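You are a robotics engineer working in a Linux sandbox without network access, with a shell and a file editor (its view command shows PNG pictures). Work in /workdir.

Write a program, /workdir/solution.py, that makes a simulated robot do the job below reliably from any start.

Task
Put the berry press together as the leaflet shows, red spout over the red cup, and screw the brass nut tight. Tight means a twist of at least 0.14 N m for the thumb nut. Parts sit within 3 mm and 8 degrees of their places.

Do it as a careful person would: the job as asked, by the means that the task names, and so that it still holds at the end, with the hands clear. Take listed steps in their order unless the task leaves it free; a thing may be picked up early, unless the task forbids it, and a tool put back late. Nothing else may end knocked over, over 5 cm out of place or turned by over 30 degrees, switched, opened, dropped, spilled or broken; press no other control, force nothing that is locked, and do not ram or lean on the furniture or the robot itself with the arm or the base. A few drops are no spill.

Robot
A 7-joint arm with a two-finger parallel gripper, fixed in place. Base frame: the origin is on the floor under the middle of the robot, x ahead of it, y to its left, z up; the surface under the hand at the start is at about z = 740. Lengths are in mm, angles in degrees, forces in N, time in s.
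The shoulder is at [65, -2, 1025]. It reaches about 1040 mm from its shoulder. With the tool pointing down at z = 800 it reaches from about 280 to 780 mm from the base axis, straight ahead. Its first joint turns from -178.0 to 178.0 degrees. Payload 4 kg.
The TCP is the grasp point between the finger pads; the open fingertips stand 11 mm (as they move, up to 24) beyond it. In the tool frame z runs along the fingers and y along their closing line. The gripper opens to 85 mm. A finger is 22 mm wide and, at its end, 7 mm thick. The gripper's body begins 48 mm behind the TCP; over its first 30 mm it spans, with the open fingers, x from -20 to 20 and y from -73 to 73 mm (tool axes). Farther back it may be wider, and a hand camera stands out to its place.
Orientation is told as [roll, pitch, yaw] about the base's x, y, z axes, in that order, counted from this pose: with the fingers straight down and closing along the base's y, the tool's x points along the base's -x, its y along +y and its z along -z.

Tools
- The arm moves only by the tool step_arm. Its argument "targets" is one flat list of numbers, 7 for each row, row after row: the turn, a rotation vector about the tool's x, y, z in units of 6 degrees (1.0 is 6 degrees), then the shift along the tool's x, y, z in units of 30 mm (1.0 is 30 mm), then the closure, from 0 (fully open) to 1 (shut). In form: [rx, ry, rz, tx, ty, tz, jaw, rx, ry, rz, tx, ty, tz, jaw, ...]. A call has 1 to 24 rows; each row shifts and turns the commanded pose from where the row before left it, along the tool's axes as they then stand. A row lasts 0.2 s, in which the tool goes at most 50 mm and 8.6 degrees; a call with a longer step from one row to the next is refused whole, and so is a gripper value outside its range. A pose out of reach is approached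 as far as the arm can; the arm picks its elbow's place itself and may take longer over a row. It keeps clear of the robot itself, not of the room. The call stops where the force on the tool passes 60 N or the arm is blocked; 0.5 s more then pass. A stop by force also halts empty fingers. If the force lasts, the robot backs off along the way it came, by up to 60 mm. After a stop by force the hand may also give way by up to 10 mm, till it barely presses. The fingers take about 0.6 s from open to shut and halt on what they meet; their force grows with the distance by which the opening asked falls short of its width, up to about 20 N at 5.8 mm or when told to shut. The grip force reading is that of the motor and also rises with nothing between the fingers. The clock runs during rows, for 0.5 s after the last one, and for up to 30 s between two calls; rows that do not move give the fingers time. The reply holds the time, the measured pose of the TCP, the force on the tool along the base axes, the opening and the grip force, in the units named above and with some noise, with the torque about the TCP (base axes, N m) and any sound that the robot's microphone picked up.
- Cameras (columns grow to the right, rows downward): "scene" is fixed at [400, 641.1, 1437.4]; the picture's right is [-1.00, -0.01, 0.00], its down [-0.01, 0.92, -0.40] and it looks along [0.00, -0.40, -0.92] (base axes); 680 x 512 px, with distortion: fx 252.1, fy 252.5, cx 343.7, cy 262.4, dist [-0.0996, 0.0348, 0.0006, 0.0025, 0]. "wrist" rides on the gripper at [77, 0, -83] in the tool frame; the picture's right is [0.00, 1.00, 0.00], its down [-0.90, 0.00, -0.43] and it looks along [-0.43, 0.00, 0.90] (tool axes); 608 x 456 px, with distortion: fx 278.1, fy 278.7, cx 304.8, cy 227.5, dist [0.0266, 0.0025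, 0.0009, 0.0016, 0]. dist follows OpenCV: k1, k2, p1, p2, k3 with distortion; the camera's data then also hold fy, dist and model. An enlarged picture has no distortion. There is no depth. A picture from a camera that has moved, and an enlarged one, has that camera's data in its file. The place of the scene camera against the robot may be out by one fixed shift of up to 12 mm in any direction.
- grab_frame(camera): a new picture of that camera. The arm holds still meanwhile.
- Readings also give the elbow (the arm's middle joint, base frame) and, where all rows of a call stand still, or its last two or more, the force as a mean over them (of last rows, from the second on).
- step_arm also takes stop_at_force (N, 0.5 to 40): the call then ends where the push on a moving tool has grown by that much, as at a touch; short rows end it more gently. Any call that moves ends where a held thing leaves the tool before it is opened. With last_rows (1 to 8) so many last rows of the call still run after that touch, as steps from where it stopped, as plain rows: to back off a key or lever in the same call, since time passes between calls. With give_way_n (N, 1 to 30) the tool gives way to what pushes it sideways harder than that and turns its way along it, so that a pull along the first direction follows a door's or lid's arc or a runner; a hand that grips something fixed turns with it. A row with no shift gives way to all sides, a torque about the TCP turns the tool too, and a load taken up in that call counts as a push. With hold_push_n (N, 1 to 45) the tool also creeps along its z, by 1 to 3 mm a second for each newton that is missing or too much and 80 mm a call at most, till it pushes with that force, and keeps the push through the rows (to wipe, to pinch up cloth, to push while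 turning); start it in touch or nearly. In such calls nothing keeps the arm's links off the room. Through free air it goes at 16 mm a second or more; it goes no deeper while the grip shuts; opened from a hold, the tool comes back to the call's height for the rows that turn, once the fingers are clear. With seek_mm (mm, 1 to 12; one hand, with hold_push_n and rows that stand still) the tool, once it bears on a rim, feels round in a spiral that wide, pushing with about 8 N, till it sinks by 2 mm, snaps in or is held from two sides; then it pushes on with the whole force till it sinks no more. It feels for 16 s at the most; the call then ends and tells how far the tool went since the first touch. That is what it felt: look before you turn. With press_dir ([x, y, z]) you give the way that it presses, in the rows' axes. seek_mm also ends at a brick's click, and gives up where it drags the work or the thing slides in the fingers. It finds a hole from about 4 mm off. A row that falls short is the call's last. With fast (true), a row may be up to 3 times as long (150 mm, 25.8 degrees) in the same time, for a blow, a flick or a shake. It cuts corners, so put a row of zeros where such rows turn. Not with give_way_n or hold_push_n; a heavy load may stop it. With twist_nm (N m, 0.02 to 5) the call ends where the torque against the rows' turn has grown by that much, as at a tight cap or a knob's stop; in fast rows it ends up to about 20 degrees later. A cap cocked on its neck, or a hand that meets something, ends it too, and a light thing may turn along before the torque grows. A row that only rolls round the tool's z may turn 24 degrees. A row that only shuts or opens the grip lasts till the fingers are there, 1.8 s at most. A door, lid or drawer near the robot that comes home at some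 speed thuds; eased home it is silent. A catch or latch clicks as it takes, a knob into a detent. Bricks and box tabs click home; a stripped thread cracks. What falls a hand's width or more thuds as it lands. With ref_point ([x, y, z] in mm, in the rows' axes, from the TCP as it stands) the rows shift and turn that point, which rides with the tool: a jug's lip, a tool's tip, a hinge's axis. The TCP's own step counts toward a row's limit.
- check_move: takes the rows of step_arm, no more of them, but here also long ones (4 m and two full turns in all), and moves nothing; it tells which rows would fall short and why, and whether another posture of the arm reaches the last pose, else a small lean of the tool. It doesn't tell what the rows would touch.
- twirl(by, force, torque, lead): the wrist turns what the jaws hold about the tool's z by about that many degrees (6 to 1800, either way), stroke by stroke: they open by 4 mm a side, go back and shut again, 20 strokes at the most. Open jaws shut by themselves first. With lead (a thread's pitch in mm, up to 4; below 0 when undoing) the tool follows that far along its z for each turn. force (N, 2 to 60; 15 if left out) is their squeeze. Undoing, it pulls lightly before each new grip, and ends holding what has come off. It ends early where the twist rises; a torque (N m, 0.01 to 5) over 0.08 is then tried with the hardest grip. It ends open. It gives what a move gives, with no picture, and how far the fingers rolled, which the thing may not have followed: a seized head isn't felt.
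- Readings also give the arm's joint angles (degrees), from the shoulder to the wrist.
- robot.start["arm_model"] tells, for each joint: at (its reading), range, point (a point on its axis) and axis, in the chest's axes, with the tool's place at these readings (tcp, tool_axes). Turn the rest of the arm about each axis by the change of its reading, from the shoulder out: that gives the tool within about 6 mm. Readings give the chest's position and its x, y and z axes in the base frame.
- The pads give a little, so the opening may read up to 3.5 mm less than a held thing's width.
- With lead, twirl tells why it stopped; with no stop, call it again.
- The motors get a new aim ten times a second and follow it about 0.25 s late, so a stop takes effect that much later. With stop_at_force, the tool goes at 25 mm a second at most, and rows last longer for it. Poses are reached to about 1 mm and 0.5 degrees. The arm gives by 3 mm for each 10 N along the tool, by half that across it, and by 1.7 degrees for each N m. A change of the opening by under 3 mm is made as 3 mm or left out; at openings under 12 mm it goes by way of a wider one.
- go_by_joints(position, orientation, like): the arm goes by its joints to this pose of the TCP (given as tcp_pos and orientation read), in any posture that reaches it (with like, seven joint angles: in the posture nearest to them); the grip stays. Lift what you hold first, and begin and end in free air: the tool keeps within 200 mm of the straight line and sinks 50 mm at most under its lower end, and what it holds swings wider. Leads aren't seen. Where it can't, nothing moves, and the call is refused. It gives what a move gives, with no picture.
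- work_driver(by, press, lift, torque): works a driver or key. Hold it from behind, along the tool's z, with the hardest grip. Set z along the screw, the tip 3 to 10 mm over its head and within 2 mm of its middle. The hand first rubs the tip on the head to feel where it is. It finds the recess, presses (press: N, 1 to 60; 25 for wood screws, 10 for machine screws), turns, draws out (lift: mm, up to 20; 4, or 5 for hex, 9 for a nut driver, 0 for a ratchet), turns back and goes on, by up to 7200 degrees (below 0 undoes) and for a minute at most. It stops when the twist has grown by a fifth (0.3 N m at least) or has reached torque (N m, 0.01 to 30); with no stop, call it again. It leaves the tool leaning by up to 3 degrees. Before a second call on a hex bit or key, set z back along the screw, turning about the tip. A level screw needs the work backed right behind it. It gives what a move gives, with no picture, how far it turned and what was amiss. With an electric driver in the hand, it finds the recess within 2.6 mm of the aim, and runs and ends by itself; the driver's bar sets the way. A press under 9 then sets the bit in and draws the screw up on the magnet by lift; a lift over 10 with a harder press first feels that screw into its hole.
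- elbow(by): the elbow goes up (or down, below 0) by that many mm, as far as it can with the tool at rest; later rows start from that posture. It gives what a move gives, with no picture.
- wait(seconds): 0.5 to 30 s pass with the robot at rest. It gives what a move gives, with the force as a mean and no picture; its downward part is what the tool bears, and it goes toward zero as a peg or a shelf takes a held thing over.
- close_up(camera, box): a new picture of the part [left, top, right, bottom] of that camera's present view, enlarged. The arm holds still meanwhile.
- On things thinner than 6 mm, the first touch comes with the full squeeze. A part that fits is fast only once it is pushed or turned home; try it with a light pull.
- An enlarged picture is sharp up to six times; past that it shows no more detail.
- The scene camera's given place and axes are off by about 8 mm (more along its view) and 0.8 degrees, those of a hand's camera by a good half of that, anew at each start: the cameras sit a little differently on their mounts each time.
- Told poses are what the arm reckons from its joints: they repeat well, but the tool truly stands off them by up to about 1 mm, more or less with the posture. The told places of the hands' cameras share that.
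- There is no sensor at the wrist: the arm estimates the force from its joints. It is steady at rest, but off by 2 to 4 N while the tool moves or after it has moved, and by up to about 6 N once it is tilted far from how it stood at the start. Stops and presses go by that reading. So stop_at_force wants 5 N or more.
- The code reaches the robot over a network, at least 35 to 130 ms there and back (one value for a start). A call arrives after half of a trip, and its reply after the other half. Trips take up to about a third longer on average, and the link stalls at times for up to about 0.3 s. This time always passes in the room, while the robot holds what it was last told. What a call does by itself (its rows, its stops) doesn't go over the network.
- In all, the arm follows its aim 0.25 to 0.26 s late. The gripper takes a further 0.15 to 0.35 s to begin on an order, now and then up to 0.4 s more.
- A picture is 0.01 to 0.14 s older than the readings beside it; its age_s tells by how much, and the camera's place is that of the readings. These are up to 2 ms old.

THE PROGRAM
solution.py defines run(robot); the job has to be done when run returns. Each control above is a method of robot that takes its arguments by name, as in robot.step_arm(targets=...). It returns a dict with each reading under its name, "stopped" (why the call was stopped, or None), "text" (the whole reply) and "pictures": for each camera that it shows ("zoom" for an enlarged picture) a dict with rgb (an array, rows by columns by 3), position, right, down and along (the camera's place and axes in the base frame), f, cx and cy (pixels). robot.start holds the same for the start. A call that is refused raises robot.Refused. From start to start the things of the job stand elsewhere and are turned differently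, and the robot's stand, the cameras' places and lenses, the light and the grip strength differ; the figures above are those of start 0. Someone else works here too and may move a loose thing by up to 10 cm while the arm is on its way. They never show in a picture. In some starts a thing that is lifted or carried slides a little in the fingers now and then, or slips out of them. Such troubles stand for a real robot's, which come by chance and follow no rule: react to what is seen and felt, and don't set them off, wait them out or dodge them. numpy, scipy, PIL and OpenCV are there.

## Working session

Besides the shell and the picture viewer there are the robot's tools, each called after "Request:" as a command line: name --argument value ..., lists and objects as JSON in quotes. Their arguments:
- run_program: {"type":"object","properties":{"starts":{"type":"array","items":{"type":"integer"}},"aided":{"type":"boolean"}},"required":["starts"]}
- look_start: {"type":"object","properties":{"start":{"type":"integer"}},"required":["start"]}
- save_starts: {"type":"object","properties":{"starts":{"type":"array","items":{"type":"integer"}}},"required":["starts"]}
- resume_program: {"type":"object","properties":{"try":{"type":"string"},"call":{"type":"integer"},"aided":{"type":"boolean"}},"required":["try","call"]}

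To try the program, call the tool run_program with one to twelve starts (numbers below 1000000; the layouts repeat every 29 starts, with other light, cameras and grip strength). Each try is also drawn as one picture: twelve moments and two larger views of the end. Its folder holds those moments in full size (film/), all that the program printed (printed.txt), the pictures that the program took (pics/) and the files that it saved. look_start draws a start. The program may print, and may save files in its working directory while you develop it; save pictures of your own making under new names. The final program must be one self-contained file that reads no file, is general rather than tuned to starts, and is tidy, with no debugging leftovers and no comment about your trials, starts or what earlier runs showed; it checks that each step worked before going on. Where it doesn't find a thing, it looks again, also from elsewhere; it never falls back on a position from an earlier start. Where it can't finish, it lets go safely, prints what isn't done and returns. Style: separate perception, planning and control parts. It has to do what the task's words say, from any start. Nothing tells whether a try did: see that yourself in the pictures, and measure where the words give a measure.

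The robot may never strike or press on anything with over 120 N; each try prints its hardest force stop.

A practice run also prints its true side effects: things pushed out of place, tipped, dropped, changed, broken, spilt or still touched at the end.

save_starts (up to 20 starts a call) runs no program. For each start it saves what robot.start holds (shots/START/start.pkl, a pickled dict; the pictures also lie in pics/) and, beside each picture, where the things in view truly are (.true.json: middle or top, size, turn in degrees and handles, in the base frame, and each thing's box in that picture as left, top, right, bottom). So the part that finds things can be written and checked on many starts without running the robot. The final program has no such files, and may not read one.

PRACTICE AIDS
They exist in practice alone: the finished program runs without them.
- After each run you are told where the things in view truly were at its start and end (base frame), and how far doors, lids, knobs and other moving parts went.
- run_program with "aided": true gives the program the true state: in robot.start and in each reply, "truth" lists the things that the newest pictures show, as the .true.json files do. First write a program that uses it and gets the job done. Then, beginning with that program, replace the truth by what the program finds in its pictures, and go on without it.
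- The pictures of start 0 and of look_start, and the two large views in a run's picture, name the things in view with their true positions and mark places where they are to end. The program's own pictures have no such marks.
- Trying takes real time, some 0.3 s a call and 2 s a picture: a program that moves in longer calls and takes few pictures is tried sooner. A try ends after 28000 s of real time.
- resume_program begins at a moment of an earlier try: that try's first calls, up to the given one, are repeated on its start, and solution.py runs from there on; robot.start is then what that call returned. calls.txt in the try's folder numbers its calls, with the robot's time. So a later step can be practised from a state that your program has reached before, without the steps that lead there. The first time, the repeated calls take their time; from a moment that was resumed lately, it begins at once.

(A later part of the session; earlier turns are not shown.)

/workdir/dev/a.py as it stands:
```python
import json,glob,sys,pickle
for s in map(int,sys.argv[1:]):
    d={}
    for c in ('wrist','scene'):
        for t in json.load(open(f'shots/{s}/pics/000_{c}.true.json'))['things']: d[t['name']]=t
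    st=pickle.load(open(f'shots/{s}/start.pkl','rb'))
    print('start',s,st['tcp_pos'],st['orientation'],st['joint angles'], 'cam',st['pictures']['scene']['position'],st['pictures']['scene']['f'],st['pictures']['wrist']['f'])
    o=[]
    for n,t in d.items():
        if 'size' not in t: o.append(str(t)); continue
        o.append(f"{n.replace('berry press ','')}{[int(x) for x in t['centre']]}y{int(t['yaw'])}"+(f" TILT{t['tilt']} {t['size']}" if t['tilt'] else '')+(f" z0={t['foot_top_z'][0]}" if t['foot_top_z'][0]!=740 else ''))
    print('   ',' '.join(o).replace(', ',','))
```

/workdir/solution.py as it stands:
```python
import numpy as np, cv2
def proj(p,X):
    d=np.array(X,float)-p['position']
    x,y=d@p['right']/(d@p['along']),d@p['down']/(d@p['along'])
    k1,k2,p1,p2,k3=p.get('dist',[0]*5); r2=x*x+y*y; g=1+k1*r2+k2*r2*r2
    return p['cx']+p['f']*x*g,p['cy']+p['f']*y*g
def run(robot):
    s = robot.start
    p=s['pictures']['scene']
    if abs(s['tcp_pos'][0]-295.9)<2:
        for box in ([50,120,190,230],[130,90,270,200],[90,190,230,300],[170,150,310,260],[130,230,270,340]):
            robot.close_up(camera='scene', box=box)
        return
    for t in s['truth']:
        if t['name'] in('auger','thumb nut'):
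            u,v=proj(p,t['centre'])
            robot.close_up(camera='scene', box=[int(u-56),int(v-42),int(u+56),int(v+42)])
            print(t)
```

Request:
run_program --starts '[1,3,4,5,6,8]' --aided true

```text
start 1: the program ran to its end; ended at 0 s after 5 calls; force stops 0; side effects: none; picture: runs/003_start1/film.png
truly, at the start (base frame, mm): berry press foot middle [477.0, 535.0, 854.0], turned -44.0 degrees; pulp cup middle [232.0, 539.0, 769.0], turned -141.0 degrees; juice cup middle [380.0, 417.0, 769.0], turned 91.0 degrees; press bowl middle [278.0, 785.0, 773.0], turned 53.0 degrees; cone sieve middle [167.0, 621.0, 774.0], turned 80.0 degrees; auger middle [480.0, 163.0, 794.0], turned 48.0 degrees; hopper middle [655.0, 371.0, 755.0], turned -143.0 degrees; berry press crank middle [313.0, 484.0, 762.0], turned 61.0 degrees; thumb nut middle [584.0, 300.0, 749.0], turned 130.0 degrees; drying board middle [520.0, 220.0, 763.0], turned -19.0 degrees
truly, at the end (base frame, mm): berry press foot middle [477.0, 535.0, 854.0], turned -44.0 degrees; pulp cup middle [232.0, 539.0, 769.0], turned -141.0 degrees; juice cup middle [380.0, 417.0, 769.0], turned 91.0 degrees; press bowl middle [278.0, 785.0, 773.0], turned 53.0 degrees; cone sieve middle [167.0, 621.0, 774.0], turned 80.0 degrees; auger middle [480.0, 163.0, 794.0], turned 48.0 degrees; hopper middle [655.0, 371.0, 755.0], turned -143.0 degrees; berry press crank middle [313.0, 484.0, 762.0], turned 61.0 degrees; thumb nut middle [584.0, 300.0, 749.0], turned 130.0 degrees; drying board middle [520.0, 220.0, 763.0], turned -19.0 degrees

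start 3: the program ran to its end; ended at 0 s after 2 calls; force stops 0; side effects: none; picture: runs/003_start3/film.png
truly, at the start (base frame, mm): berry press foot middle [476.0, 496.0, 854.0], turned -51.0 degrees; pulp cup middle [133.0, 539.0, 769.0], turned 93.0 degrees; juice cup middle [470.0, 152.0, 769.0], turned -120.0 degrees; press bowl middle [219.0, 724.0, 773.0], turned 54.0 degrees; cone sieve middle [63.0, 633.0, 774.0], turned 44.0 degrees; auger middle [359.0, 258.0, 794.0], turned -124.0 degrees; hopper middle [655.0, 338.0, 755.0], turned 118.0 degrees; berry press crank middle [256.0, 436.0, 762.0], turned -112.0 degrees; thumb nut middle [569.0, 166.0, 754.0], turned -45.0 degrees; egg box lid middle [665.0, -70.0, 814.0], turned to -0.0 degrees (shut 0.0, open 150.0); egg box middle [665.0, -71.0, 773.0], turned 145.0 degrees; drying board middle [515.0, 228.0, 763.0], turned -45.0 degrees
truly, at the end (base frame, mm): berry press foot middle [476.0, 496.0, 854.0], turned -51.0 degrees; pulp cup middle [133.0, 539.0, 769.0], turned 93.0 degrees; juice cup middle [470.0, 152.0, 769.0], turned -120.0 degrees; press bowl middle [219.0, 724.0, 773.0], turned 54.0 degrees; cone sieve middle [63.0, 633.0, 774.0], turned 44.0 degrees; auger middle [359.0, 258.0, 794.0], turned -124.0 degrees; hopper middle [655.0, 338.0, 755.0], turned 118.0 degrees; berry press crank middle [256.0, 436.0, 762.0], turned -112.0 degrees; thumb nut middle [569.0, 166.0, 754.0], turned -45.0 degrees; egg box lid middle [665.0, -70.0, 814.0], turned to -0.0 degrees (shut 0.0, open 150.0); egg box middle [665.0, -71.0, 773.0], turned 145.0 degrees; drying board middle [515.0, 228.0, 763.0], turned -45.0 degrees
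truly, parts that move: egg box lid turns from 0 (shut) to 150 (open) degrees: -0 at the start, -0 to -0 on the way, -0 at the end
{'name': 'auger', 'centre': [359.0, 258.0, 794.0], 'size': [61.0, 58.0, 108.0], 'yaw': -124.0, 'tilt': 0, 'foot_top_z': [740.0, 848.0]}
{'name': 'thumb nut', 'centre': [569.0, 166.0, 754.0], 'size': [29.0, 29.0, 19.0], 'yaw': -45.0, 'tilt': 90, 'foot_top_z': [740.0, 769.0]}

start 4: the program ran to its end; ended at 0 s after 2 calls; force stops 0; side effects: none; picture: runs/003_start4/film.png
truly, at the start (base frame, mm): berry press foot middle [746.0, 202.0, 854.0], turned -85.0 degrees; pulp cup middle [538.0, 359.0, 769.0], turned 171.0 degrees; juice cup middle [575.0, 81.0, 769.0], turned 68.0 degrees; press bowl middle [744.0, 470.0, 773.0], turned -118.0 degrees; cone sieve middle [548.0, 473.0, 774.0], turned -107.0 degrees; auger middle [497.0, -34.0, 794.0], turned 140.0 degrees; hopper middle [745.0, -36.0, 755.0], turned -149.0 degrees; berry press crank middle [603.0, 181.0, 762.0], turned -28.0 degrees; thumb nut middle [534.0, -114.0, 753.0], turned -109.0 degrees
truly, at the end (base frame, mm): berry press foot middle [746.0, 202.0, 854.0], turned -85.0 degrees; pulp cup middle [538.0, 359.0, 769.0], turned 171.0 degrees; juice cup middle [575.0, 81.0, 769.0], turned 68.0 degrees; press bowl middle [744.0, 470.0, 773.0], turned -118.0 degrees; cone sieve middle [548.0, 473.0, 774.0], turned -107.0 degrees; auger middle [497.0, -34.0, 794.0], turned 140.0 degrees; hopper middle [745.0, -36.0, 755.0], turned -149.0 degrees; berry press crank middle [603.0, 181.0, 762.0], turned -28.0 degrees; thumb nut middle [534.0, -114.0, 753.0], turned -109.0 degrees
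{'name': 'auger', 'centre': [497.0, -34.0, 794.0], 'size': [61.0, 58.0, 108.0], 'yaw': 140.0, 'tilt': 0, 'foot_top_z': [740.0, 848.0]}
{'name': 'thumb nut', 'centre': [534.0, -114.0, 753.0], 'size': [29.0, 29.0, 19.0], 'yaw': -109.0, 'tilt': 41, 'foot_top_z': [733.0, 773.0]}

start 5: the program ran to its end; ended at 0 s after 2 calls; force stops 0; side effects: none; picture: runs/003_start5/film.png
truly, at the start (base frame, mm): berry press foot middle [341.0, 600.0, 854.0], turned -47.0 degrees; pulp cup middle [255.0, 504.0, 769.0], turned -27.0 degrees; juice cup middle [418.0, 239.0, 769.0], turned 107.0 degrees; press bowl middle [153.0, 774.0, 773.0], turned -22.0 degrees; cone sieve middle [124.0, 553.0, 774.0], turned -46.0 degrees; auger middle [209.0, 414.0, 794.0], turned -56.0 degrees; hopper middle [581.0, 452.0, 755.0], turned -54.0 degrees; berry press crank middle [324.0, 375.0, 762.0], turned -135.0 degrees; thumb nut middle [485.0, 366.0, 761.0], turned 84.0 degrees
truly, at the end (base frame, mm): berry press foot middle [341.0, 600.0, 854.0], turned -47.0 degrees; pulp cup middle [255.0, 504.0, 769.0], turned -27.0 degrees; juice cup middle [418.0, 239.0, 769.0], turned 107.0 degrees; press bowl middle [153.0, 774.0, 773.0], turned -22.0 degrees; cone sieve middle [124.0, 553.0, 774.0], turned -46.0 degrees; auger middle [209.0, 414.0, 794.0], turned -56.0 degrees; hopper middle [581.0, 452.0, 755.0], turned -54.0 degrees; berry press crank middle [324.0, 375.0, 762.0], turned -135.0 degrees; thumb nut middle [485.0, 366.0, 761.0], turned 84.0 degrees
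{'name': 'auger', 'centre': [209.0, 414.0, 794.0], 'size': [61.0, 58.0, 108.0], 'yaw': -56.0, 'tilt': 0, 'foot_top_z': [740.0, 848.0]}
{'name': 'thumb nut', 'centre': [485.0, 366.0, 761.0], 'size': [29.0, 29.0, 19.0], 'yaw': 84.0, 'tilt': 0, 'foot_top_z': [752.0, 771.0]}

start 6: the program ran to its end; ended at 0 s after 2 calls; force stops 0; side effects: none; picture: runs/003_start6/film.png
truly, at the start (base frame, mm): berry press foot middle [504.0, 438.0, 854.0], turned -56.0 degrees; pulp cup middle [388.0, 617.0, 769.0], turned 55.0 degrees; juice cup middle [431.0, 301.0, 769.0], turned 63.0 degrees; press bowl middle [293.0, 762.0, 773.0], turned -145.0 degrees; cone sieve middle [188.0, 560.0, 774.0], turned 61.0 degrees; auger middle [413.0, 245.0, 772.0], turned -132.0 degrees; hopper middle [666.0, 287.0, 755.0], turned 148.0 degrees; berry press crank middle [297.0, 407.0, 762.0], turned 44.0 degrees; thumb nut middle [530.0, 141.0, 752.0], turned 57.0 degrees; drying board middle [516.0, 206.0, 763.0], turned -75.0 degrees
truly, at the end (base frame, mm): berry press foot middle [504.0, 438.0, 854.0], turned -56.0 degrees; pulp cup middle [388.0, 617.0, 769.0], turned 55.0 degrees; juice cup middle [431.0, 301.0, 769.0], turned 63.0 degrees; press bowl middle [293.0, 762.0, 773.0], turned -145.0 degrees; cone sieve middle [188.0, 560.0, 774.0], turned 61.0 degrees; auger middle [413.0, 245.0, 772.0], turned -132.0 degrees; hopper middle [666.0, 287.0, 755.0], turned 148.0 degrees; berry press crank middle [297.0, 407.0, 762.0], turned 44.0 degrees; thumb nut middle [530.0, 141.0, 752.0], turned 57.0 degrees; drying board middle [516.0, 206.0, 763.0], turned -75.0 degrees
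{'name': 'auger', 'centre': [413.0, 245.0, 772.0], 'size': [61.0, 58.0, 108.0], 'yaw': -132.0, 'tilt': 67, 'foot_top_z': [716.0, 828.0]}
{'name': 'thumb nut', 'centre': [530.0, 141.0, 752.0], 'size': [29.0, 29.0, 19.0], 'yaw': 57.0, 'tilt': 23, 'foot_top_z': [735.0, 769.0]}

start 8: the program ran to its end; ended at 0 s after 2 calls; force stops 0; side effects: none; picture: runs/003_start8/film.png
truly, at the start (base frame, mm): berry press foot middle [489.0, 529.0, 854.0], turned -46.0 degrees; pulp cup middle [228.0, 595.0, 769.0], turned -37.0 degrees; juice cup middle [341.0, 389.0, 769.0], turned -130.0 degrees; press bowl middle [289.0, 704.0, 773.0], turned -28.0 degrees; cone sieve middle [294.0, 512.0, 774.0], turned 51.0 degrees; auger middle [595.0, 150.0, 763.0], turned 92.0 degrees; hopper middle [651.0, 344.0, 755.0], turned -3.0 degrees; berry press crank middle [430.0, 346.0, 762.0], turned 86.0 degrees; thumb nut middle [503.0, 157.0, 749.0], turned -177.0 degrees; drying board middle [529.0, 273.0, 763.0], turned -49.0 degrees
truly, at the end (base frame, mm): berry press foot middle [489.0, 529.0, 854.0], turned -46.0 degrees; pulp cup middle [228.0, 595.0, 769.0], turned -37.0 degrees; juice cup middle [341.0, 389.0, 769.0], turned -130.0 degrees; press bowl middle [289.0, 704.0, 773.0], turned -28.0 degrees; cone sieve middle [294.0, 512.0, 774.0], turned 51.0 degrees; auger middle [595.0, 150.0, 763.0], turned 92.0 degrees; hopper middle [651.0, 344.0, 755.0], turned -3.0 degrees; berry press crank middle [430.0, 346.0, 762.0], turned 86.0 degrees; thumb nut middle [503.0, 157.0, 749.0], turned -177.0 degrees; drying board middle [529.0, 273.0, 763.0], turned -49.0 degrees
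{'name': 'auger', 'centre': [595.0, 150.0, 763.0], 'size': [61.0, 58.0, 108.0], 'yaw': 92.0, 'tilt': 109, 'foot_top_z': [709.0, 816.0]}
{'name': 'thumb nut', 'centre': [503.0, 157.0, 749.0], 'size': [29.0, 29.0, 19.0], 'yaw': -177.0, 'tilt': 0, 'foot_top_z': [740.0, 759.0]}
```

```bash
cd /workdir; cat > dev/grid.py <<'EOF'
import cv2,numpy as np,sys
# grid.py out cols width files...
out,cols,w=sys.argv[1],int(sys.argv[2]),int(sys.argv[3])
ims=[cv2.imread(f) for f in sys.argv[4:]]
h=int(w*ims[0].shape[0]/ims[0].shape[1])
o=[]
for f,i in zip(sys.argv[4:],ims):
    i=cv2.resize(i,(w,h),interpolation=cv2.INTER_AREA)
    t='/'.join(f.split('/')[-3:]).replace('pics/','').replace('.png','')
    cv2.putText(i,t,(3,12),0,0.4,(0,255,255),1); o.append(i)
while len(o)%cols: o.append(np.zeros_like(o[0]))
cv2.imwrite(out,np.vstack([np.hstack(o[i:i+cols]) for i in range(0,len(o),cols)]))
EOF
python3 dev/grid.py view/g.png 2 680 runs/003_start1/pics/00[1-5]_zoom.png; python3 dev/grid.py view/g2.png 3 500 runs/003_start3/pics/002_zoom.png runs/003_start4/pics/002_zoom.png runs/003_start5/pics/002_zoom.png runs/003_start6/pics/00[12]_zoom.png runs/003_start8/pics/001_zoom.png
```

```text
(no output)
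```

View /workdir/view/g.png

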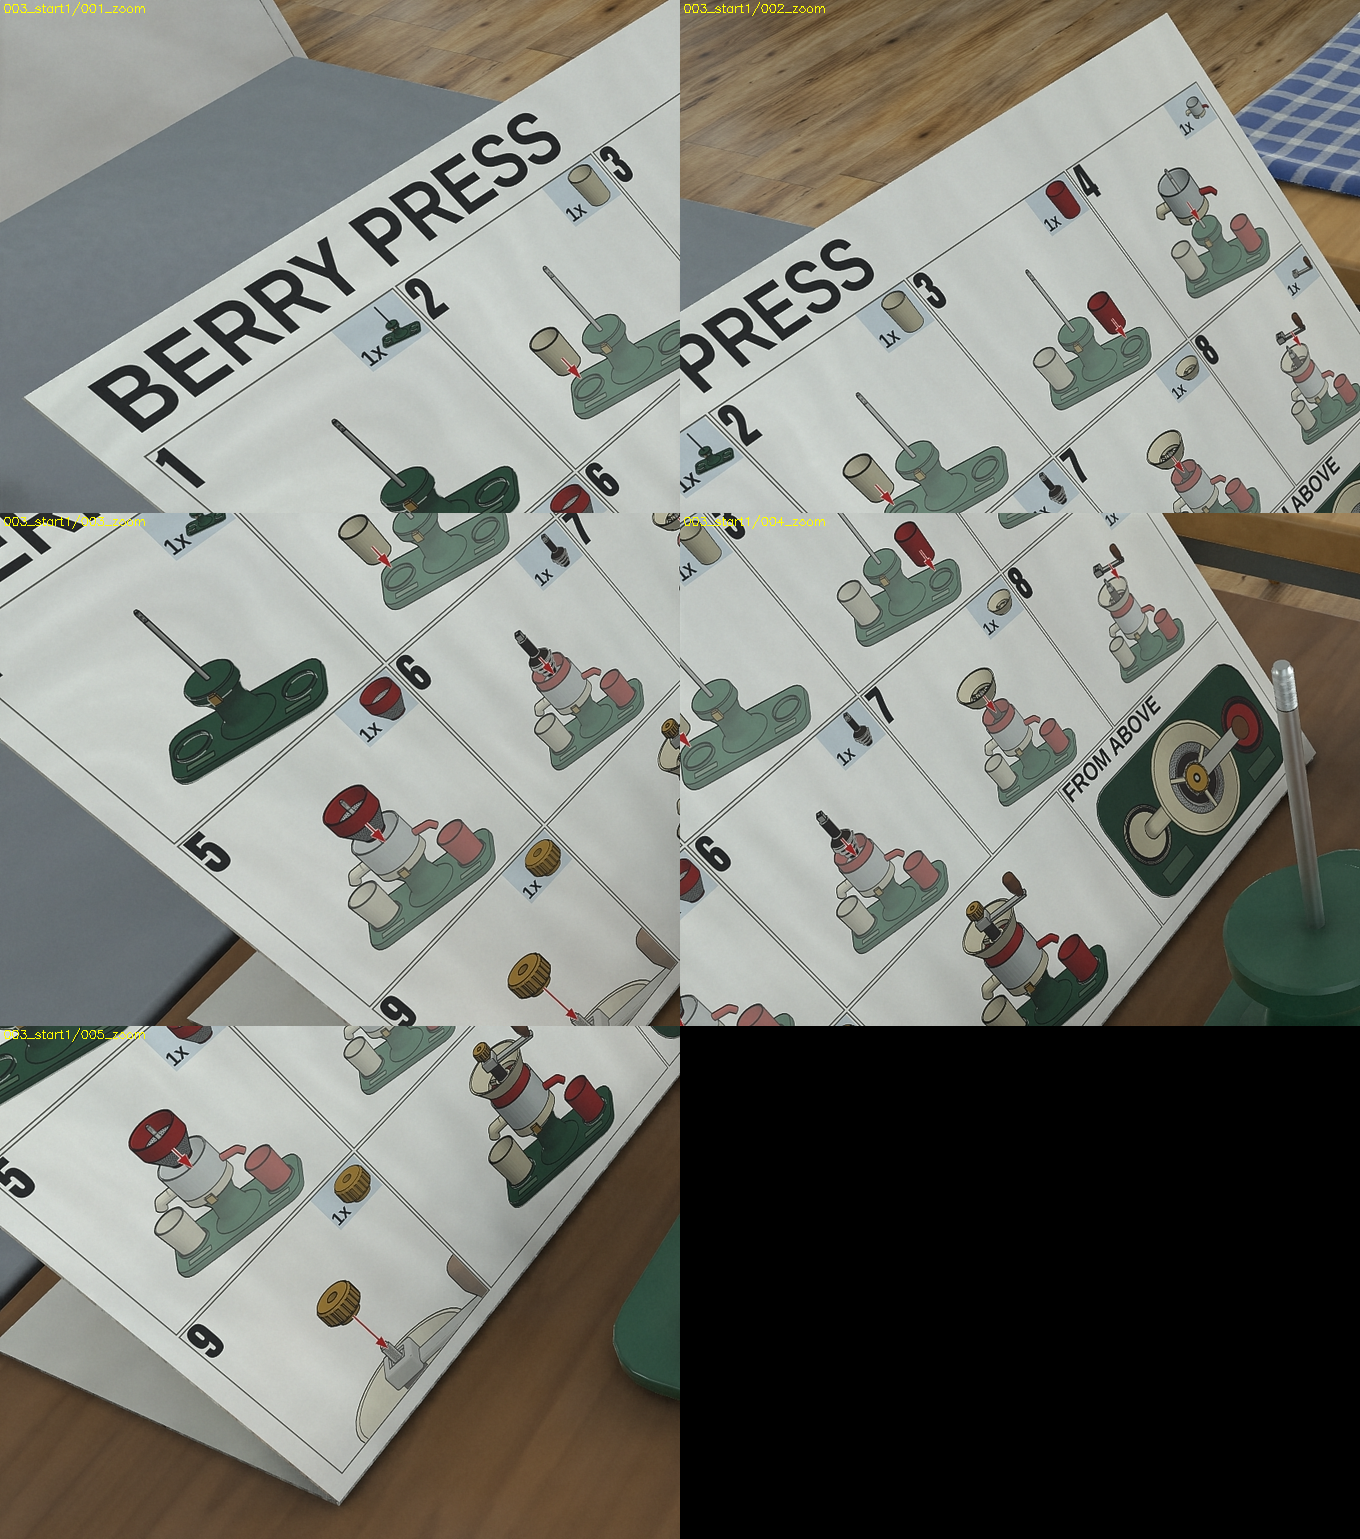

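View /workdir/view/g2.png

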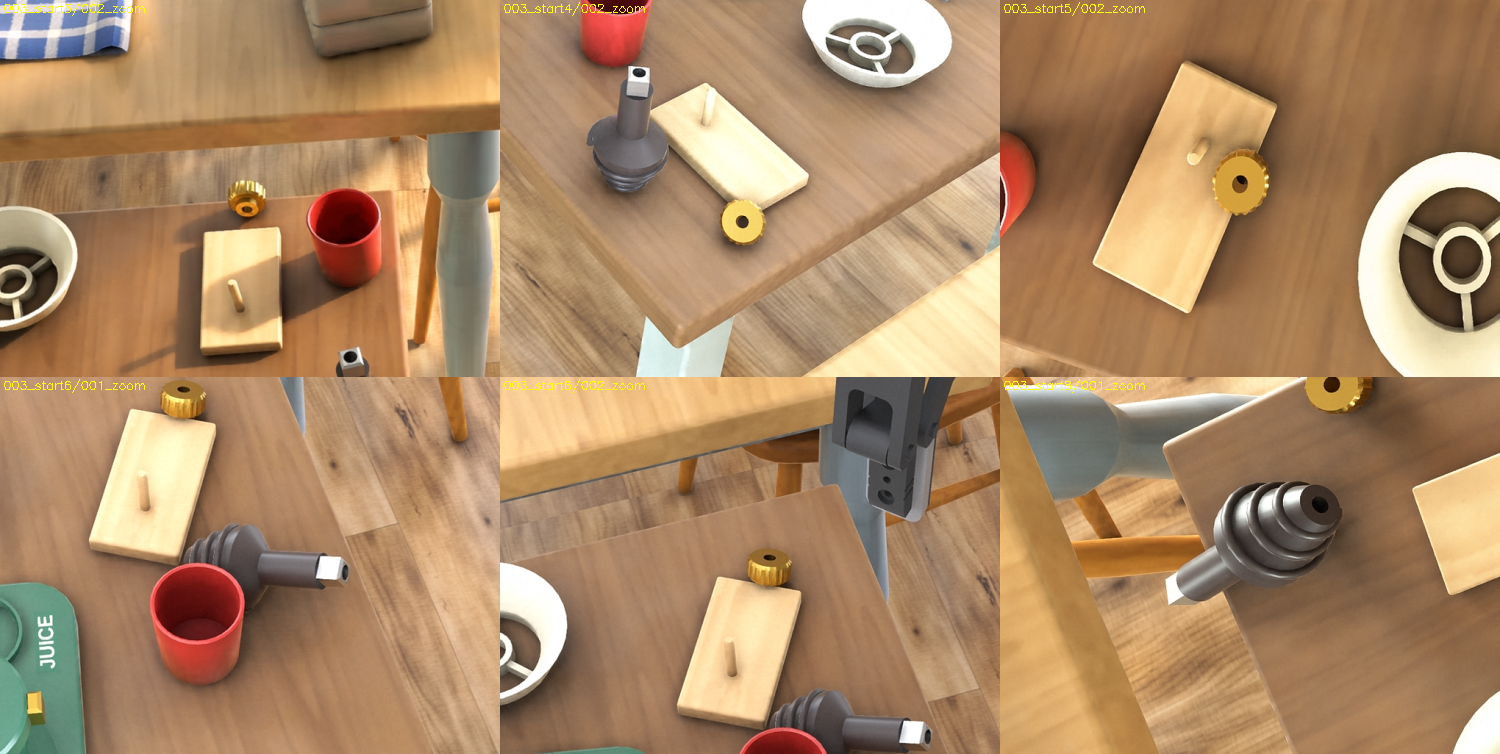

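```bash
cd /workdir
cat > dev/lib0.py <<'EOF'
import numpy as np, cv2, pickle
from scipy.spatial.transform import Rotation as Rot
R0=np.diag([-1.,1,-1])
def rot(axis,deg): return Rot.from_rotvec(np.radians(deg)*np.array(axis,float)/np.linalg.norm(axis)).as_matrix()
def pose_of(r): return np.array(r['tcp_pos'],float), Rot.from_euler('xyz',r['orientation'],degrees=True).as_matrix()@R0
def tool(yaw,lean=0,side=0):
    """yaw about base z; lean about tool y (positive: camera comes over the top); side about tool x"""
    return rot([0,0,1],yaw)@R0@rot([1,0,0],side)@rot([0,1,0],lean)
class Arm:
    def __init__(s,robot):
        s.r=robot; s.last=robot.start; s.jaw=0.; s.log=[]; s.n=0
    def pose(s): return pose_of(s.last)
    def rows(s,p1,R1,step=45,turn=8,jaw=None):
        p0,Ra=s.pose(); w=Rot.from_matrix(Ra.T@R1).as_rotvec(degrees=True)
        n=max(1,int(np.ceil(max(np.linalg.norm(p1-p0)/step,np.linalg.norm(w)/turn))))
        out=[];R=Ra
        for i in range(n):
            out.append(list(w/n/6)+list(R.T@(p1-p0)/n/30)+[s.jaw]); R=R@Rot.from_rotvec(w/n,degrees=True).as_matrix()
        return out
    def send(s,rows,**k):
        for i in range(0,len(rows),24):
            s.last=s.r.step_arm(targets=[float(x) for r in rows[i:i+24] for x in r],**k)
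            if s.last['stopped']: print('STOP',s.last['stopped']); break
        return s.last
    def move(s,p,R=None,step=45,turn=8,**k):
        p=np.array(p,float)
        if R is None: R=s.pose()[1]
        s.send(s.rows(p,R,step,turn),**k)
        q,Q=s.pose()
        print('move',p.round(1),'err',(q-p).round(1),np.round(np.degrees(Rot.from_matrix(Q@R.T).magnitude()),2),'F',s.last['ft_force'],'w',s.last['grip_width'],s.last['joint angles'],list(s.last['pictures']))
        return s.last
    def grip(s,w):
        s.jaw=float(np.clip(1-w/85,0,1)); s.send([[0]*6+[s.jaw]])
        print('grip',w,s.last['grip_width'],s.last['gripper_force'])
    def snap(s,tag,box=None,cam='wrist'):
        r=s.r.grab_frame(camera=cam) if box is None else s.r.close_up(camera=cam,box=[int(b) for b in box])
        p=list(r['pictures'].values())[0]
        d=dict(p); d['tag']=tag; d['tool']=s.pose(); d['truth']=r.get('truth'); d['width']=s.last['grip_width']; d['joints']=s.last['joint angles']
        cv2.imwrite(f'x{s.n:03d}_{tag}.png',p['rgb'][...,::-1]); del d['rgb']
        pickle.dump(d,open(f'x{s.n:03d}_{tag}.pkl','wb')); s.n+=1
        return p
CAM=np.array([77,0,-83.]); CAX=np.array([-0.43,0,0.9028])
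def look_pose(X,yaw,off,dist):
    """camera axis 'off' degrees from straight down, aimed at X"""
    R=tool(yaw,25.47-off)
    return np.array(X,float)-R@(CAM+CAX*dist),R
def proj(p,X):
    d=np.array(X,float)-p['position']
    x,y=d@p['right']/(d@p['along']),d@p['down']/(d@p['along'])
    k1,k2,p1,p2,k3=p.get('dist',[0]*5); r2=x*x+y*y; g=1+k1*r2+k2*r2*r2
    return p['cx']+p['f']*x*g,p['cy']+p['f']*y*g
EOF
cat > dev/e1.py <<'EOF'
def run(robot):
    a=Arm(robot); T={t['name']:t for t in robot.start['truth']}
    print(tool(0,25.47)@CAX)
    def view(n,X,yaw,off,dist,size):
        p,R=look_pose(X,yaw,off,dist)
        q,_=a.pose()
        a.move([p[0],p[1],max(p[2],1010)],R)
        a.move(p,R)
        a.snap(n)
        h=278*size/dist/2
        a.snap(n+'_z',[305-h*4/3,228-h,305+h*4/3,228+h])
        a.move([p[0],p[1],max(p[2],1010)],R)
    for n,k,size in (('pulp cup','cup',100),('cone sieve','sieve',115),('press bowl','bowl',190),('berry press crank','crank',130),('auger','auger',140),('hopper','hopper',140),('thumb nut','nut',50)):
        X=T[n]['centre']
        view(k,X,45,0,260,size)
        view(k,X,45,55,260,size)
    X=T['berry press foot']['centre']
    view('foot',[X[0],X[1],820],45,0,380,300)
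    view('foot',[X[0],X[1],850],45,55,330,270)
EOF
cat dev/lib0.py dev/e1.py > solution.py; python3 -c "
exec(open('dev/lib0.py').read())
print(tool(0,25.47)@CAX, look_pose([500,0,760],0,55,260))"
```

```text
[-3.01608364e-05  0.00000000e+00 -9.99973919e-01] (array([394.93702176,   0.        , 874.86599404]), array([[-0.87009774,  0.        ,  0.49287921],
       [ 0.        ,  1.        ,  0.        ],
       [-0.49287921,  0.        , -0.87009774]]))
```

Request:
run_program --starts '[0]' --aided true

```text
start 0: the program ran to its end; ended at 83 s after 80 calls; force stops 0; side effects: none; picture: runs/004_start0/film.png
truly, at the start (base frame, mm): berry press foot middle [456.0, 532.0, 854.0], turned -40.0 degrees; pulp cup middle [252.0, 440.0, 769.0], turned -169.0 degrees; juice cup middle [422.0, 171.0, 769.0], turned -15.0 degrees; press bowl middle [239.0, 788.0, 773.0], turned 43.0 degrees; cone sieve middle [134.0, 593.0, 774.0], turned -71.0 degrees; auger middle [483.0, 274.0, 806.0], turned -42.0 degrees; hopper middle [627.0, 327.0, 755.0], turned -90.0 degrees; berry press crank middle [365.0, 348.0, 762.0], turned -113.0 degrees; thumb nut middle [581.0, 184.0, 749.0], turned 152.0 degrees; green hood middle [57.0, 750.0, 765.0], turned -45.0 degrees; drying board middle [500.0, 260.0, 763.0], turned -42.0 degrees
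truly, at the end (base frame, mm): berry press foot middle [456.0, 532.0, 854.0], turned -40.0 degrees; pulp cup middle [252.0, 440.0, 769.0], turned -169.0 degrees; juice cup middle [422.0, 171.0, 769.0], turned -15.0 degrees; press bowl middle [239.0, 788.0, 773.0], turned 43.0 degrees; cone sieve middle [134.0, 593.0, 774.0], turned -71.0 degrees; auger middle [483.0, 274.0, 806.0], turned -42.0 degrees; hopper middle [627.0, 327.0, 755.0], turned -90.0 degrees; berry press crank middle [365.0, 348.0, 762.0], turned -113.0 degrees; thumb nut middle [581.0, 184.0, 749.0], turned 152.0 degrees; drying board middle [500.0, 260.0, 763.0], turned -42.0 degrees; leaflet middle [601.0, 673.0, 873.0], turned -44.0 degrees
truly, parts that move: egg box lid turns from 0 (shut) to 150 (open) degrees: -0 at the start, -0 to -0 on the way, -0 at the end
7  199.7 1010. ] err [ 0.2 -0.2 -0.2] 0.29 F [-1.4, 2.4, -1.3] w 85.2 [129.3, -43.0, 67.0, 124.5, 58.9, 55.1, 138.8] []
move [ 650.9  350.9 1010. ] err [-118.9  -75.6    0.8] 27.18 F [1.8, 1.1, -1.4] w 85.2 [175.3, -53.7, 97.3, 69.2, 53.8, 94.9, 160.5] []
move [650.9 350.9 906.9] err [-118.   -75.5  102.8] 27.18 F [1.6, 1.1, -1.6] w 85.2 [175.2, -57.2, 91.3, 69.0, 58.8, 98.5, 158.0] []
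move [ 650.9  350.9 1010. ] err [-118.   -75.5   -0.2] 27.18 F [1.7, 1.2, -1.7] w 85.2 [175.2, -57.1, 91.3, 69.0, 58.8, 98.5, 158.0] []
move [ 552.7  252.7 1010. ] err [-0.3 -0.8 -0.2] 0.16 F [0.7, 0.0, -0.8] w 85.2 [151.0, -57.2, 79.3, 100.7, 71.6, 68.0, 146.6] []
move [552.7 252.7 869.9] err [0.6 0.6 0.5] 0.24 F [1.6, 1.0, 2.4] w 85.2 [153.5, -66.6, 93.6, 112.2, 90.6, 56.2, 133.9] []
move [ 552.7  252.7 1010. ] err [-0.  -0.6 -1.2] 0.38 F [0.1, 1.8, -0.9] w 85.2 [150.6, -56.9, 79.9, 101.2, 71.5, 66.6, 146.6] []
move [ 604.9  207.9 1010. ] err [-22.5  19.7  -0.8] 23.47 F [0.7, 2.3, -2.2] w 85.2 [175.2, -59.0, 95.0, 58.0, 60.4, 104.0, 170.0] []
move [604.9 207.9 900.9] err [-22.6  18.5 107.5] 23.37 F [0.5, 3.5, -1.9] w 85.2 [175.0, -59.7, 93.4, 58.1, 61.7, 104.8, 169.5] []
move [ 604.9  207.9 1010. ] err [-22.5  18.6  -1.6] 23.37 F [0.5, 3.4, -1.9] w 85.2 [175.1, -59.7, 93.5, 58.1, 61.7, 104.8, 169.5] []
move [ 506.7  109.7 1010. ] err [-0.3  0.3  0.4] 0.03 F [0.4, 1.1, -0.9] w 85.2 [126.8, -61.3, 66.6, 112.8, 66.1, 70.6, 155.7] []
move [506.7 109.7 863.9] err [-0.6  1.2 -0.2] 0.27 F [2.4, 1.8, 1.8] w 85.2 [129.5, -73.3, 83.4, 125.9, 89.2, 60.4, 144.5] []
move [ 506.7  109.7 1010. ] err [-0.  -0.6 -0.2] 0.54 F [0.0, 0.4, -1.1] w 85.2 [126.8, -61.1, 66.6, 113.0, 66.5, 70.7, 154.9] []
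move [ 479.9  555.9 1091.9] err [  14.7 -255.2  -46.1] 31.07 F [0.7, 1.3, -0.6] w 85.2 [175.2, -51.0, 90.2, 73.7, 54.8, 95.0, 153.0] []
move [ 479.9  555.9 1091.9] err [  14.7 -253.2  -45. ] 31.07 F [1.2, 1.4, -1.1] w 85.2 [175.5, -48.8, 93.9, 73.4, 51.8, 92.9, 154.8] []
move [ 479.9  555.9 1091.9] err [  14.8 -253.3  -45.1] 31.07 F [1.3, 1.5, -1.2] w 85.2 [175.4, -48.9, 93.9, 73.4, 51.8, 92.9, 154.8] []
move [ 341.2  417.2 1010. ] err [ 40.2 -29.2  10.1] 5.53 F [0.3, 1.9, -0.7] w 85.2 [175.4, -39.2, 89.6, 103.7, 60.0, 65.0, 124.2] []
move [ 341.2  417.2 1005. ] err [ 35.2 -25.3  14.1] 4.35 F [2.1, 0.3, -1.4] w 85.2 [175.3, -38.7, 89.4, 105.1, 60.9, 63.4, 122.4] []
move [ 341.2  417.2 1010. ] err [ 32.9 -24.2   8.6] 3.65 F [1.5, 1.3, -1.4] w 85.2 [175.1, -34.9, 93.0, 106.0, 57.9, 58.7, 124.1] []
```

```bash
cd /workdir; head -34 runs/004_start0/printed.txt | cut -c1-170; head -5 runs/004_start0/calls.txt | cut -c1-300; ls runs/004_start0 | head -20
```

```text
[-3.01608364e-05  0.00000000e+00 -9.99973919e-01]
move [ 275.9  463.9 1010. ] err [-0.2 -0.1  0.1] 0.22 F [2.7, 3.4, -2.5] w 85.2 [56.0, 51.2, -15.4, 40.1, 2.3, 113.4, 157.3] []
move [275.9 463.9 920.9] err [-0.  -0.6  0.4] 0.11 F [2.2, 2.8, -1.8] w 85.2 [55.5, 53.4, -13.9, 51.9, 2.2, 99.6, 158.8] []
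move [ 275.9  463.9 1010. ] err [-0.2  0.3  0.2] 0.29 F [3.4, 0.6, -2.2] w 85.2 [56.4, 51.3, -14.9, 39.7, 2.2, 113.6, 157.1] []
move [ 177.7  365.7 1010. ] err [-0.2  0.1 -0.7] 0.25 F [0.8, 1.2, 0.9] w 85.2 [60.4, -0.4, -26.5, 122.2, 30.5, 39.6, 117.6] []
move [177.7 365.7 883.9] err [0.5 0.5 0.1] 0.34 F [1.7, 1.3, 0.4] w 85.2 [82.4, 15.7, -6.6, 136.6, 77.3, 22.4, 64.7] []
move [ 177.7  365.7 1010. ] err [-0. -0.  0.] 0.37 F [-0.5, 0.8, 1.0] w 85.2 [70.9, -1.0, -16.0, 122.9, 30.6, 39.1, 117.2] []
move [ 157.9  616.9 1010. ] err [  3.9 -35.1  -1.4] 7.77 F [4.0, 0.7, -1.0] w 85.2 [73.0, 59.9, -15.3, 18.8, 2.7, 116.3, 143.2] []
move [157.9 616.9 925.9] err [  2.8 -31.7  72.5] 6.88 F [3.3, 2.7, -1.6] w 85.2 [73.1, 61.6, -15.4, 17.2, 2.4, 116.9, 143.2] []
move [ 157.9  616.9 1010. ] err [  2.9 -31.8 -12. ] 6.88 F [3.5, 2.5, -1.1] w 85.2 [73.1, 61.6, -15.4, 17.3, 2.4, 116.8, 143.2] []
move [  59.7  518.7 1010. ] err [-0.5  0.2  0. ] 0.38 F [1.4, 0.4, -0.9] w 85.2 [90.0, 21.5, -19.9, 95.9, 40.7, 56.3, 96.4] []
move [ 59.7 518.7 888.9] err [0.1 0.1 0.7] 0.2 F [1.1, -0.5, 1.0] w 85.2 [94.5, 31.0, -14.2, 106.8, 54.9, 41.1, 77.1] []
move [  59.7  518.7 1010. ] err [-0.2 -0.5 -0.7] 0.2 F [1.0, 1.1, 0.1] w 85.2 [88.9, 21.8, -21.9, 96.0, 42.1, 57.1, 94.9] []
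move [ 262.9  811.9 1010. ] err [ -97.1 -141.9    0. ] 26.67 F [1.2, 0.9, -1.3] w 85.2 [80.9, 66.0, -29.2, 2.3, 29.6, 111.1, 143.0] []
move [262.9 811.9 924.9] err [ -97. -142.   84.] 26.67 F [1.6, 1.2, -1.6] w 85.2 [80.4, 65.4, -29.4, 4.1, 29.4, 110.1, 142.5] []
move [ 262.9  811.9 1010. ] err [ -96.1 -141.5   -1.2] 26.67 F [0.8, 2.0, -1.6] w 85.2 [80.6, 65.7, -29.3, 3.2, 29.4, 110.4, 142.8] []
move [ 164.7  713.7 1010. ] err [-0.3 -0.  -0.1] 0.33 F [0.7, 1.4, -1.4] w 85.2 [81.0, 46.5, -22.7, 53.2, 41.9, 66.8, 118.8] []
move [164.7 713.7 887.9] err [-0.2  0.1  0.2] 0.31 F [2.4, 1.1, -0.9] w 85.2 [81.6, 51.9, -18.9, 65.1, 47.3, 52.1, 108.4] []
move [ 164.7  713.7 1010. ] err [ 1.1 -0.1 -0.2] 0.42 F [0.8, 1.8, -1.1] w 85.2 [80.4, 46.3, -23.3, 53.7, 42.2, 66.4, 118.9] []
move [ 388.9  371.9 1010. ] err [-2.3 -0.5  0.3] 0.33 F [1.8, 2.1, 0.2] w 85.2 [36.9, 51.6, -33.9, 44.0, 19.2, 114.2, 163.7] []
move [388.9 371.9 913.9] err [-0.   0.7 -0.2] 0.16 F [0.0, 1.9, -2.4] w 85.2 [34.9, 55.9, -33.7, 54.5, 20.5, 100.9, 162.6] []
move [ 388.9  371.9 1010. ] err [ 1.  -0.6  1.3] 0.16 F [0.4, 2.7, -1.6] w 85.2 [36.7, 52.3, -34.4, 42.7, 19.7, 115.1, 164.2] []
move [ 290.7  273.7 1010. ] err [-0.4 -0.6 -1.4] 0.29 F [-1.4, 1.9, 0.9] w 85.2 [36.7, -8.7, -13.7, 129.7, 1.5, 29.1, 173.0] []
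move [290.7 273.7 876.9] err [ 0.5 -0.1 19.6] 0.29 F [0.3, 1.0, 1.1] w 85.2 [83.2, 7.9, 34.1, 144.8, 58.8, -2.1, 115.2] []
move [ 290.7  273.7 1010. ] err [-0.6  1.3  0.6] 0.16 F [-0.3, 0.7, -1.8] w 85.2 [41.5, -8.4, -10.2, 129.0, 3.8, 30.2, 170.2] []
move [ 506.9  297.9 1010. ] err [-90.4 -10.    0.1] 23.37 F [-0.7, -0.9, -2.1] w 85.2 [175.4, -46.7, 95.7, 84.9, 45.3, 91.2, 147.3] []
move [506.9 297.9 957.9] err [-88.3 -10.9  52.1] 23.28 F [0.1, 0.4, -1.5] w 85.2 [175.3, -46.8, 95.9, 84.5, 45.3, 91.4, 147.2] []
move [ 506.9  297.9 1010. ] err [-86.1 -11.    0.2] 23.28 F [-0.1, 1.0, -0.4] w 85.2 [175.3, -47.0, 95.9, 84.2, 45.5, 91.5, 147.5] []
move [ 408.7  199.7 1010. ] err [ 0.2 -0.6  0.1] 0.35 F [0.6, 0.6, -0.8] w 85.2 [129.0, -42.7, 66.9, 124.6, 59.0, 54.8, 138.2] []
move [408.7 199.7 920.9] err [-0.2 -0.1  0. ] 0.28 F [1.1, -1.1, -1.3] w 85.2 [136.7, -42.6, 85.7, 135.2, 78.7, 40.4, 123.7] []
move [ 408.7  199.7 1010. ] err [ 0.2 -0.2 -0.2] 0.29 F [-1.4, 2.4, -1.3] w 85.2 [129.3, -43.0, 67.0, 124.5, 58.9, 55.1, 138.8] []
move [ 650.9  350.9 1010. ] err [-118.9  -75.6    0.8] 27.18 F [1.8, 1.1, -1.4] w 85.2 [175.3, -53.7, 97.3, 69.2, 53.8, 94.9, 160.5] []
move [650.9 350.9 906.9] err [-118.   -75.5  102.8] 27.18 F [1.6, 1.1, -1.6] w 85.2 [175.2, -57.2, 91.3, 69.0, 58.8, 98.5, 158.0] []
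move [ 650.9  350.9 1010. ] err [-118.   -75.5   -0.2] 27.18 F [1.7, 1.2, -1.7] w 85.2 [175.2, -57.1, 91.3, 69.0, 58.8, 98.5, 158.0] []
1 2.1 s step_arm
2 3.1 s step_arm
3 3.2 s grab_frame
4 3.3 s close_up
5 4.3 s step_arm
calls.txt
film
film.png
pics
printed.txt
solution.py
x000_cup.pkl
x000_cup.png
x001_cup_z.pkl
x001_cup_z.png
x002_cup.pkl
x002_cup.png
x003_cup_z.pkl
x003_cup_z.png
x004_sieve.pkl
x004_sieve.png
x005_sieve_z.pkl
x005_sieve_z.png
x006_sieve.pkl
x006_sieve.png
```

View /workdir/runs/004_start0/film.png

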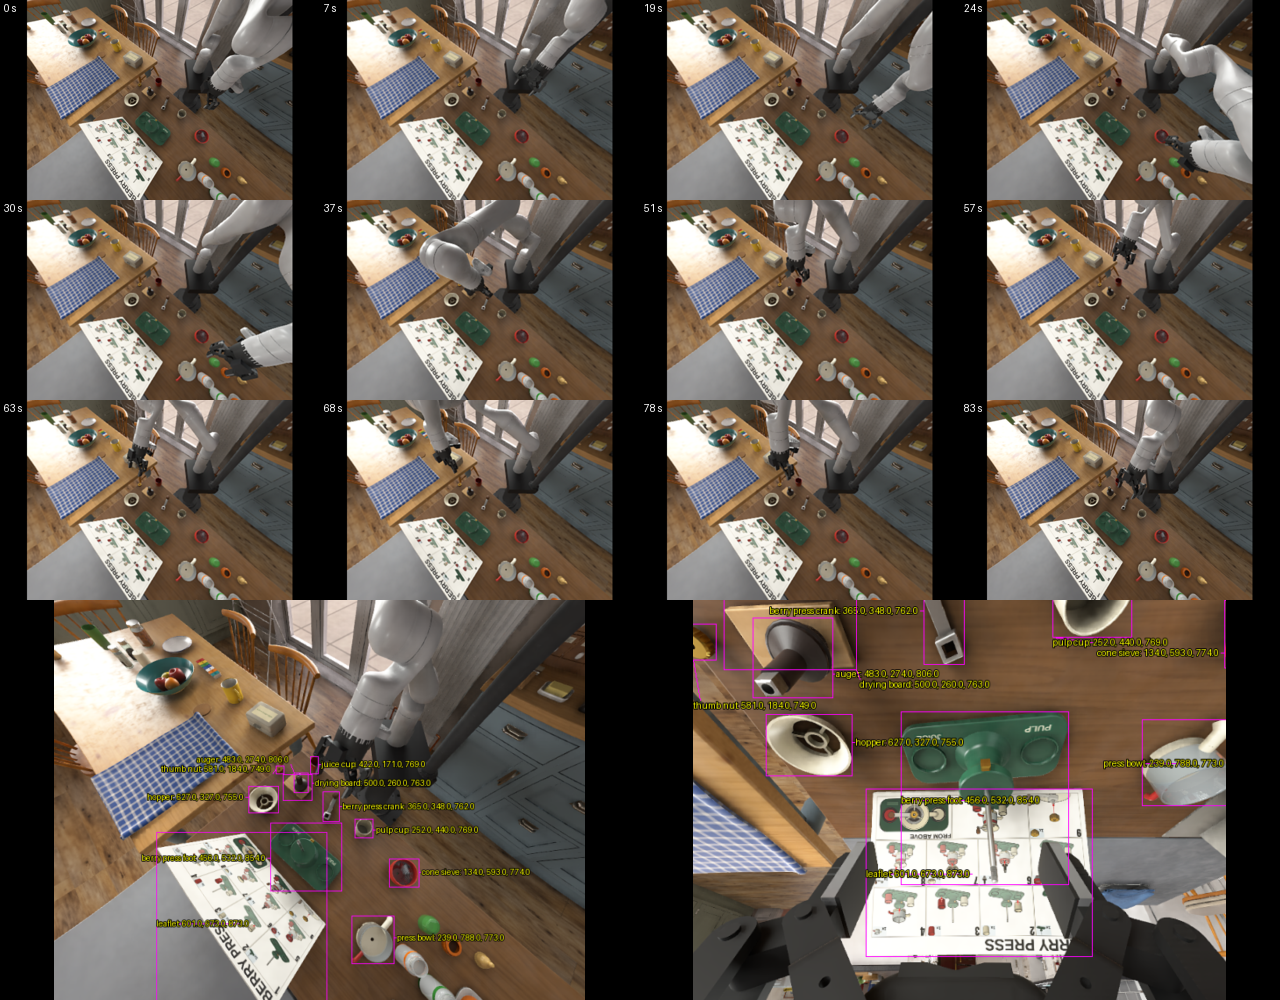

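```bash
cd /workdir; D=runs/004_start0; python3 dev/grid.py view/g.png 3 560 $D/x001* $D/x003*png $D/x007*png $D/x011*png $D/x013*png $D/x015*png $D/x019*png $D/x023*png $D/x027*png $D/x031*png 2>&1 | tail -1; python3 dev/grid.py view/g.png 3 560 $D/x001*png $D/x003*png $D/x007*png $D/x011*png $D/x013*png $D/x015*png $D/x019*png $D/x023*png $D/x027*png
```

```text
AttributeError: 'NoneType' object has no attribute 'shape'
```

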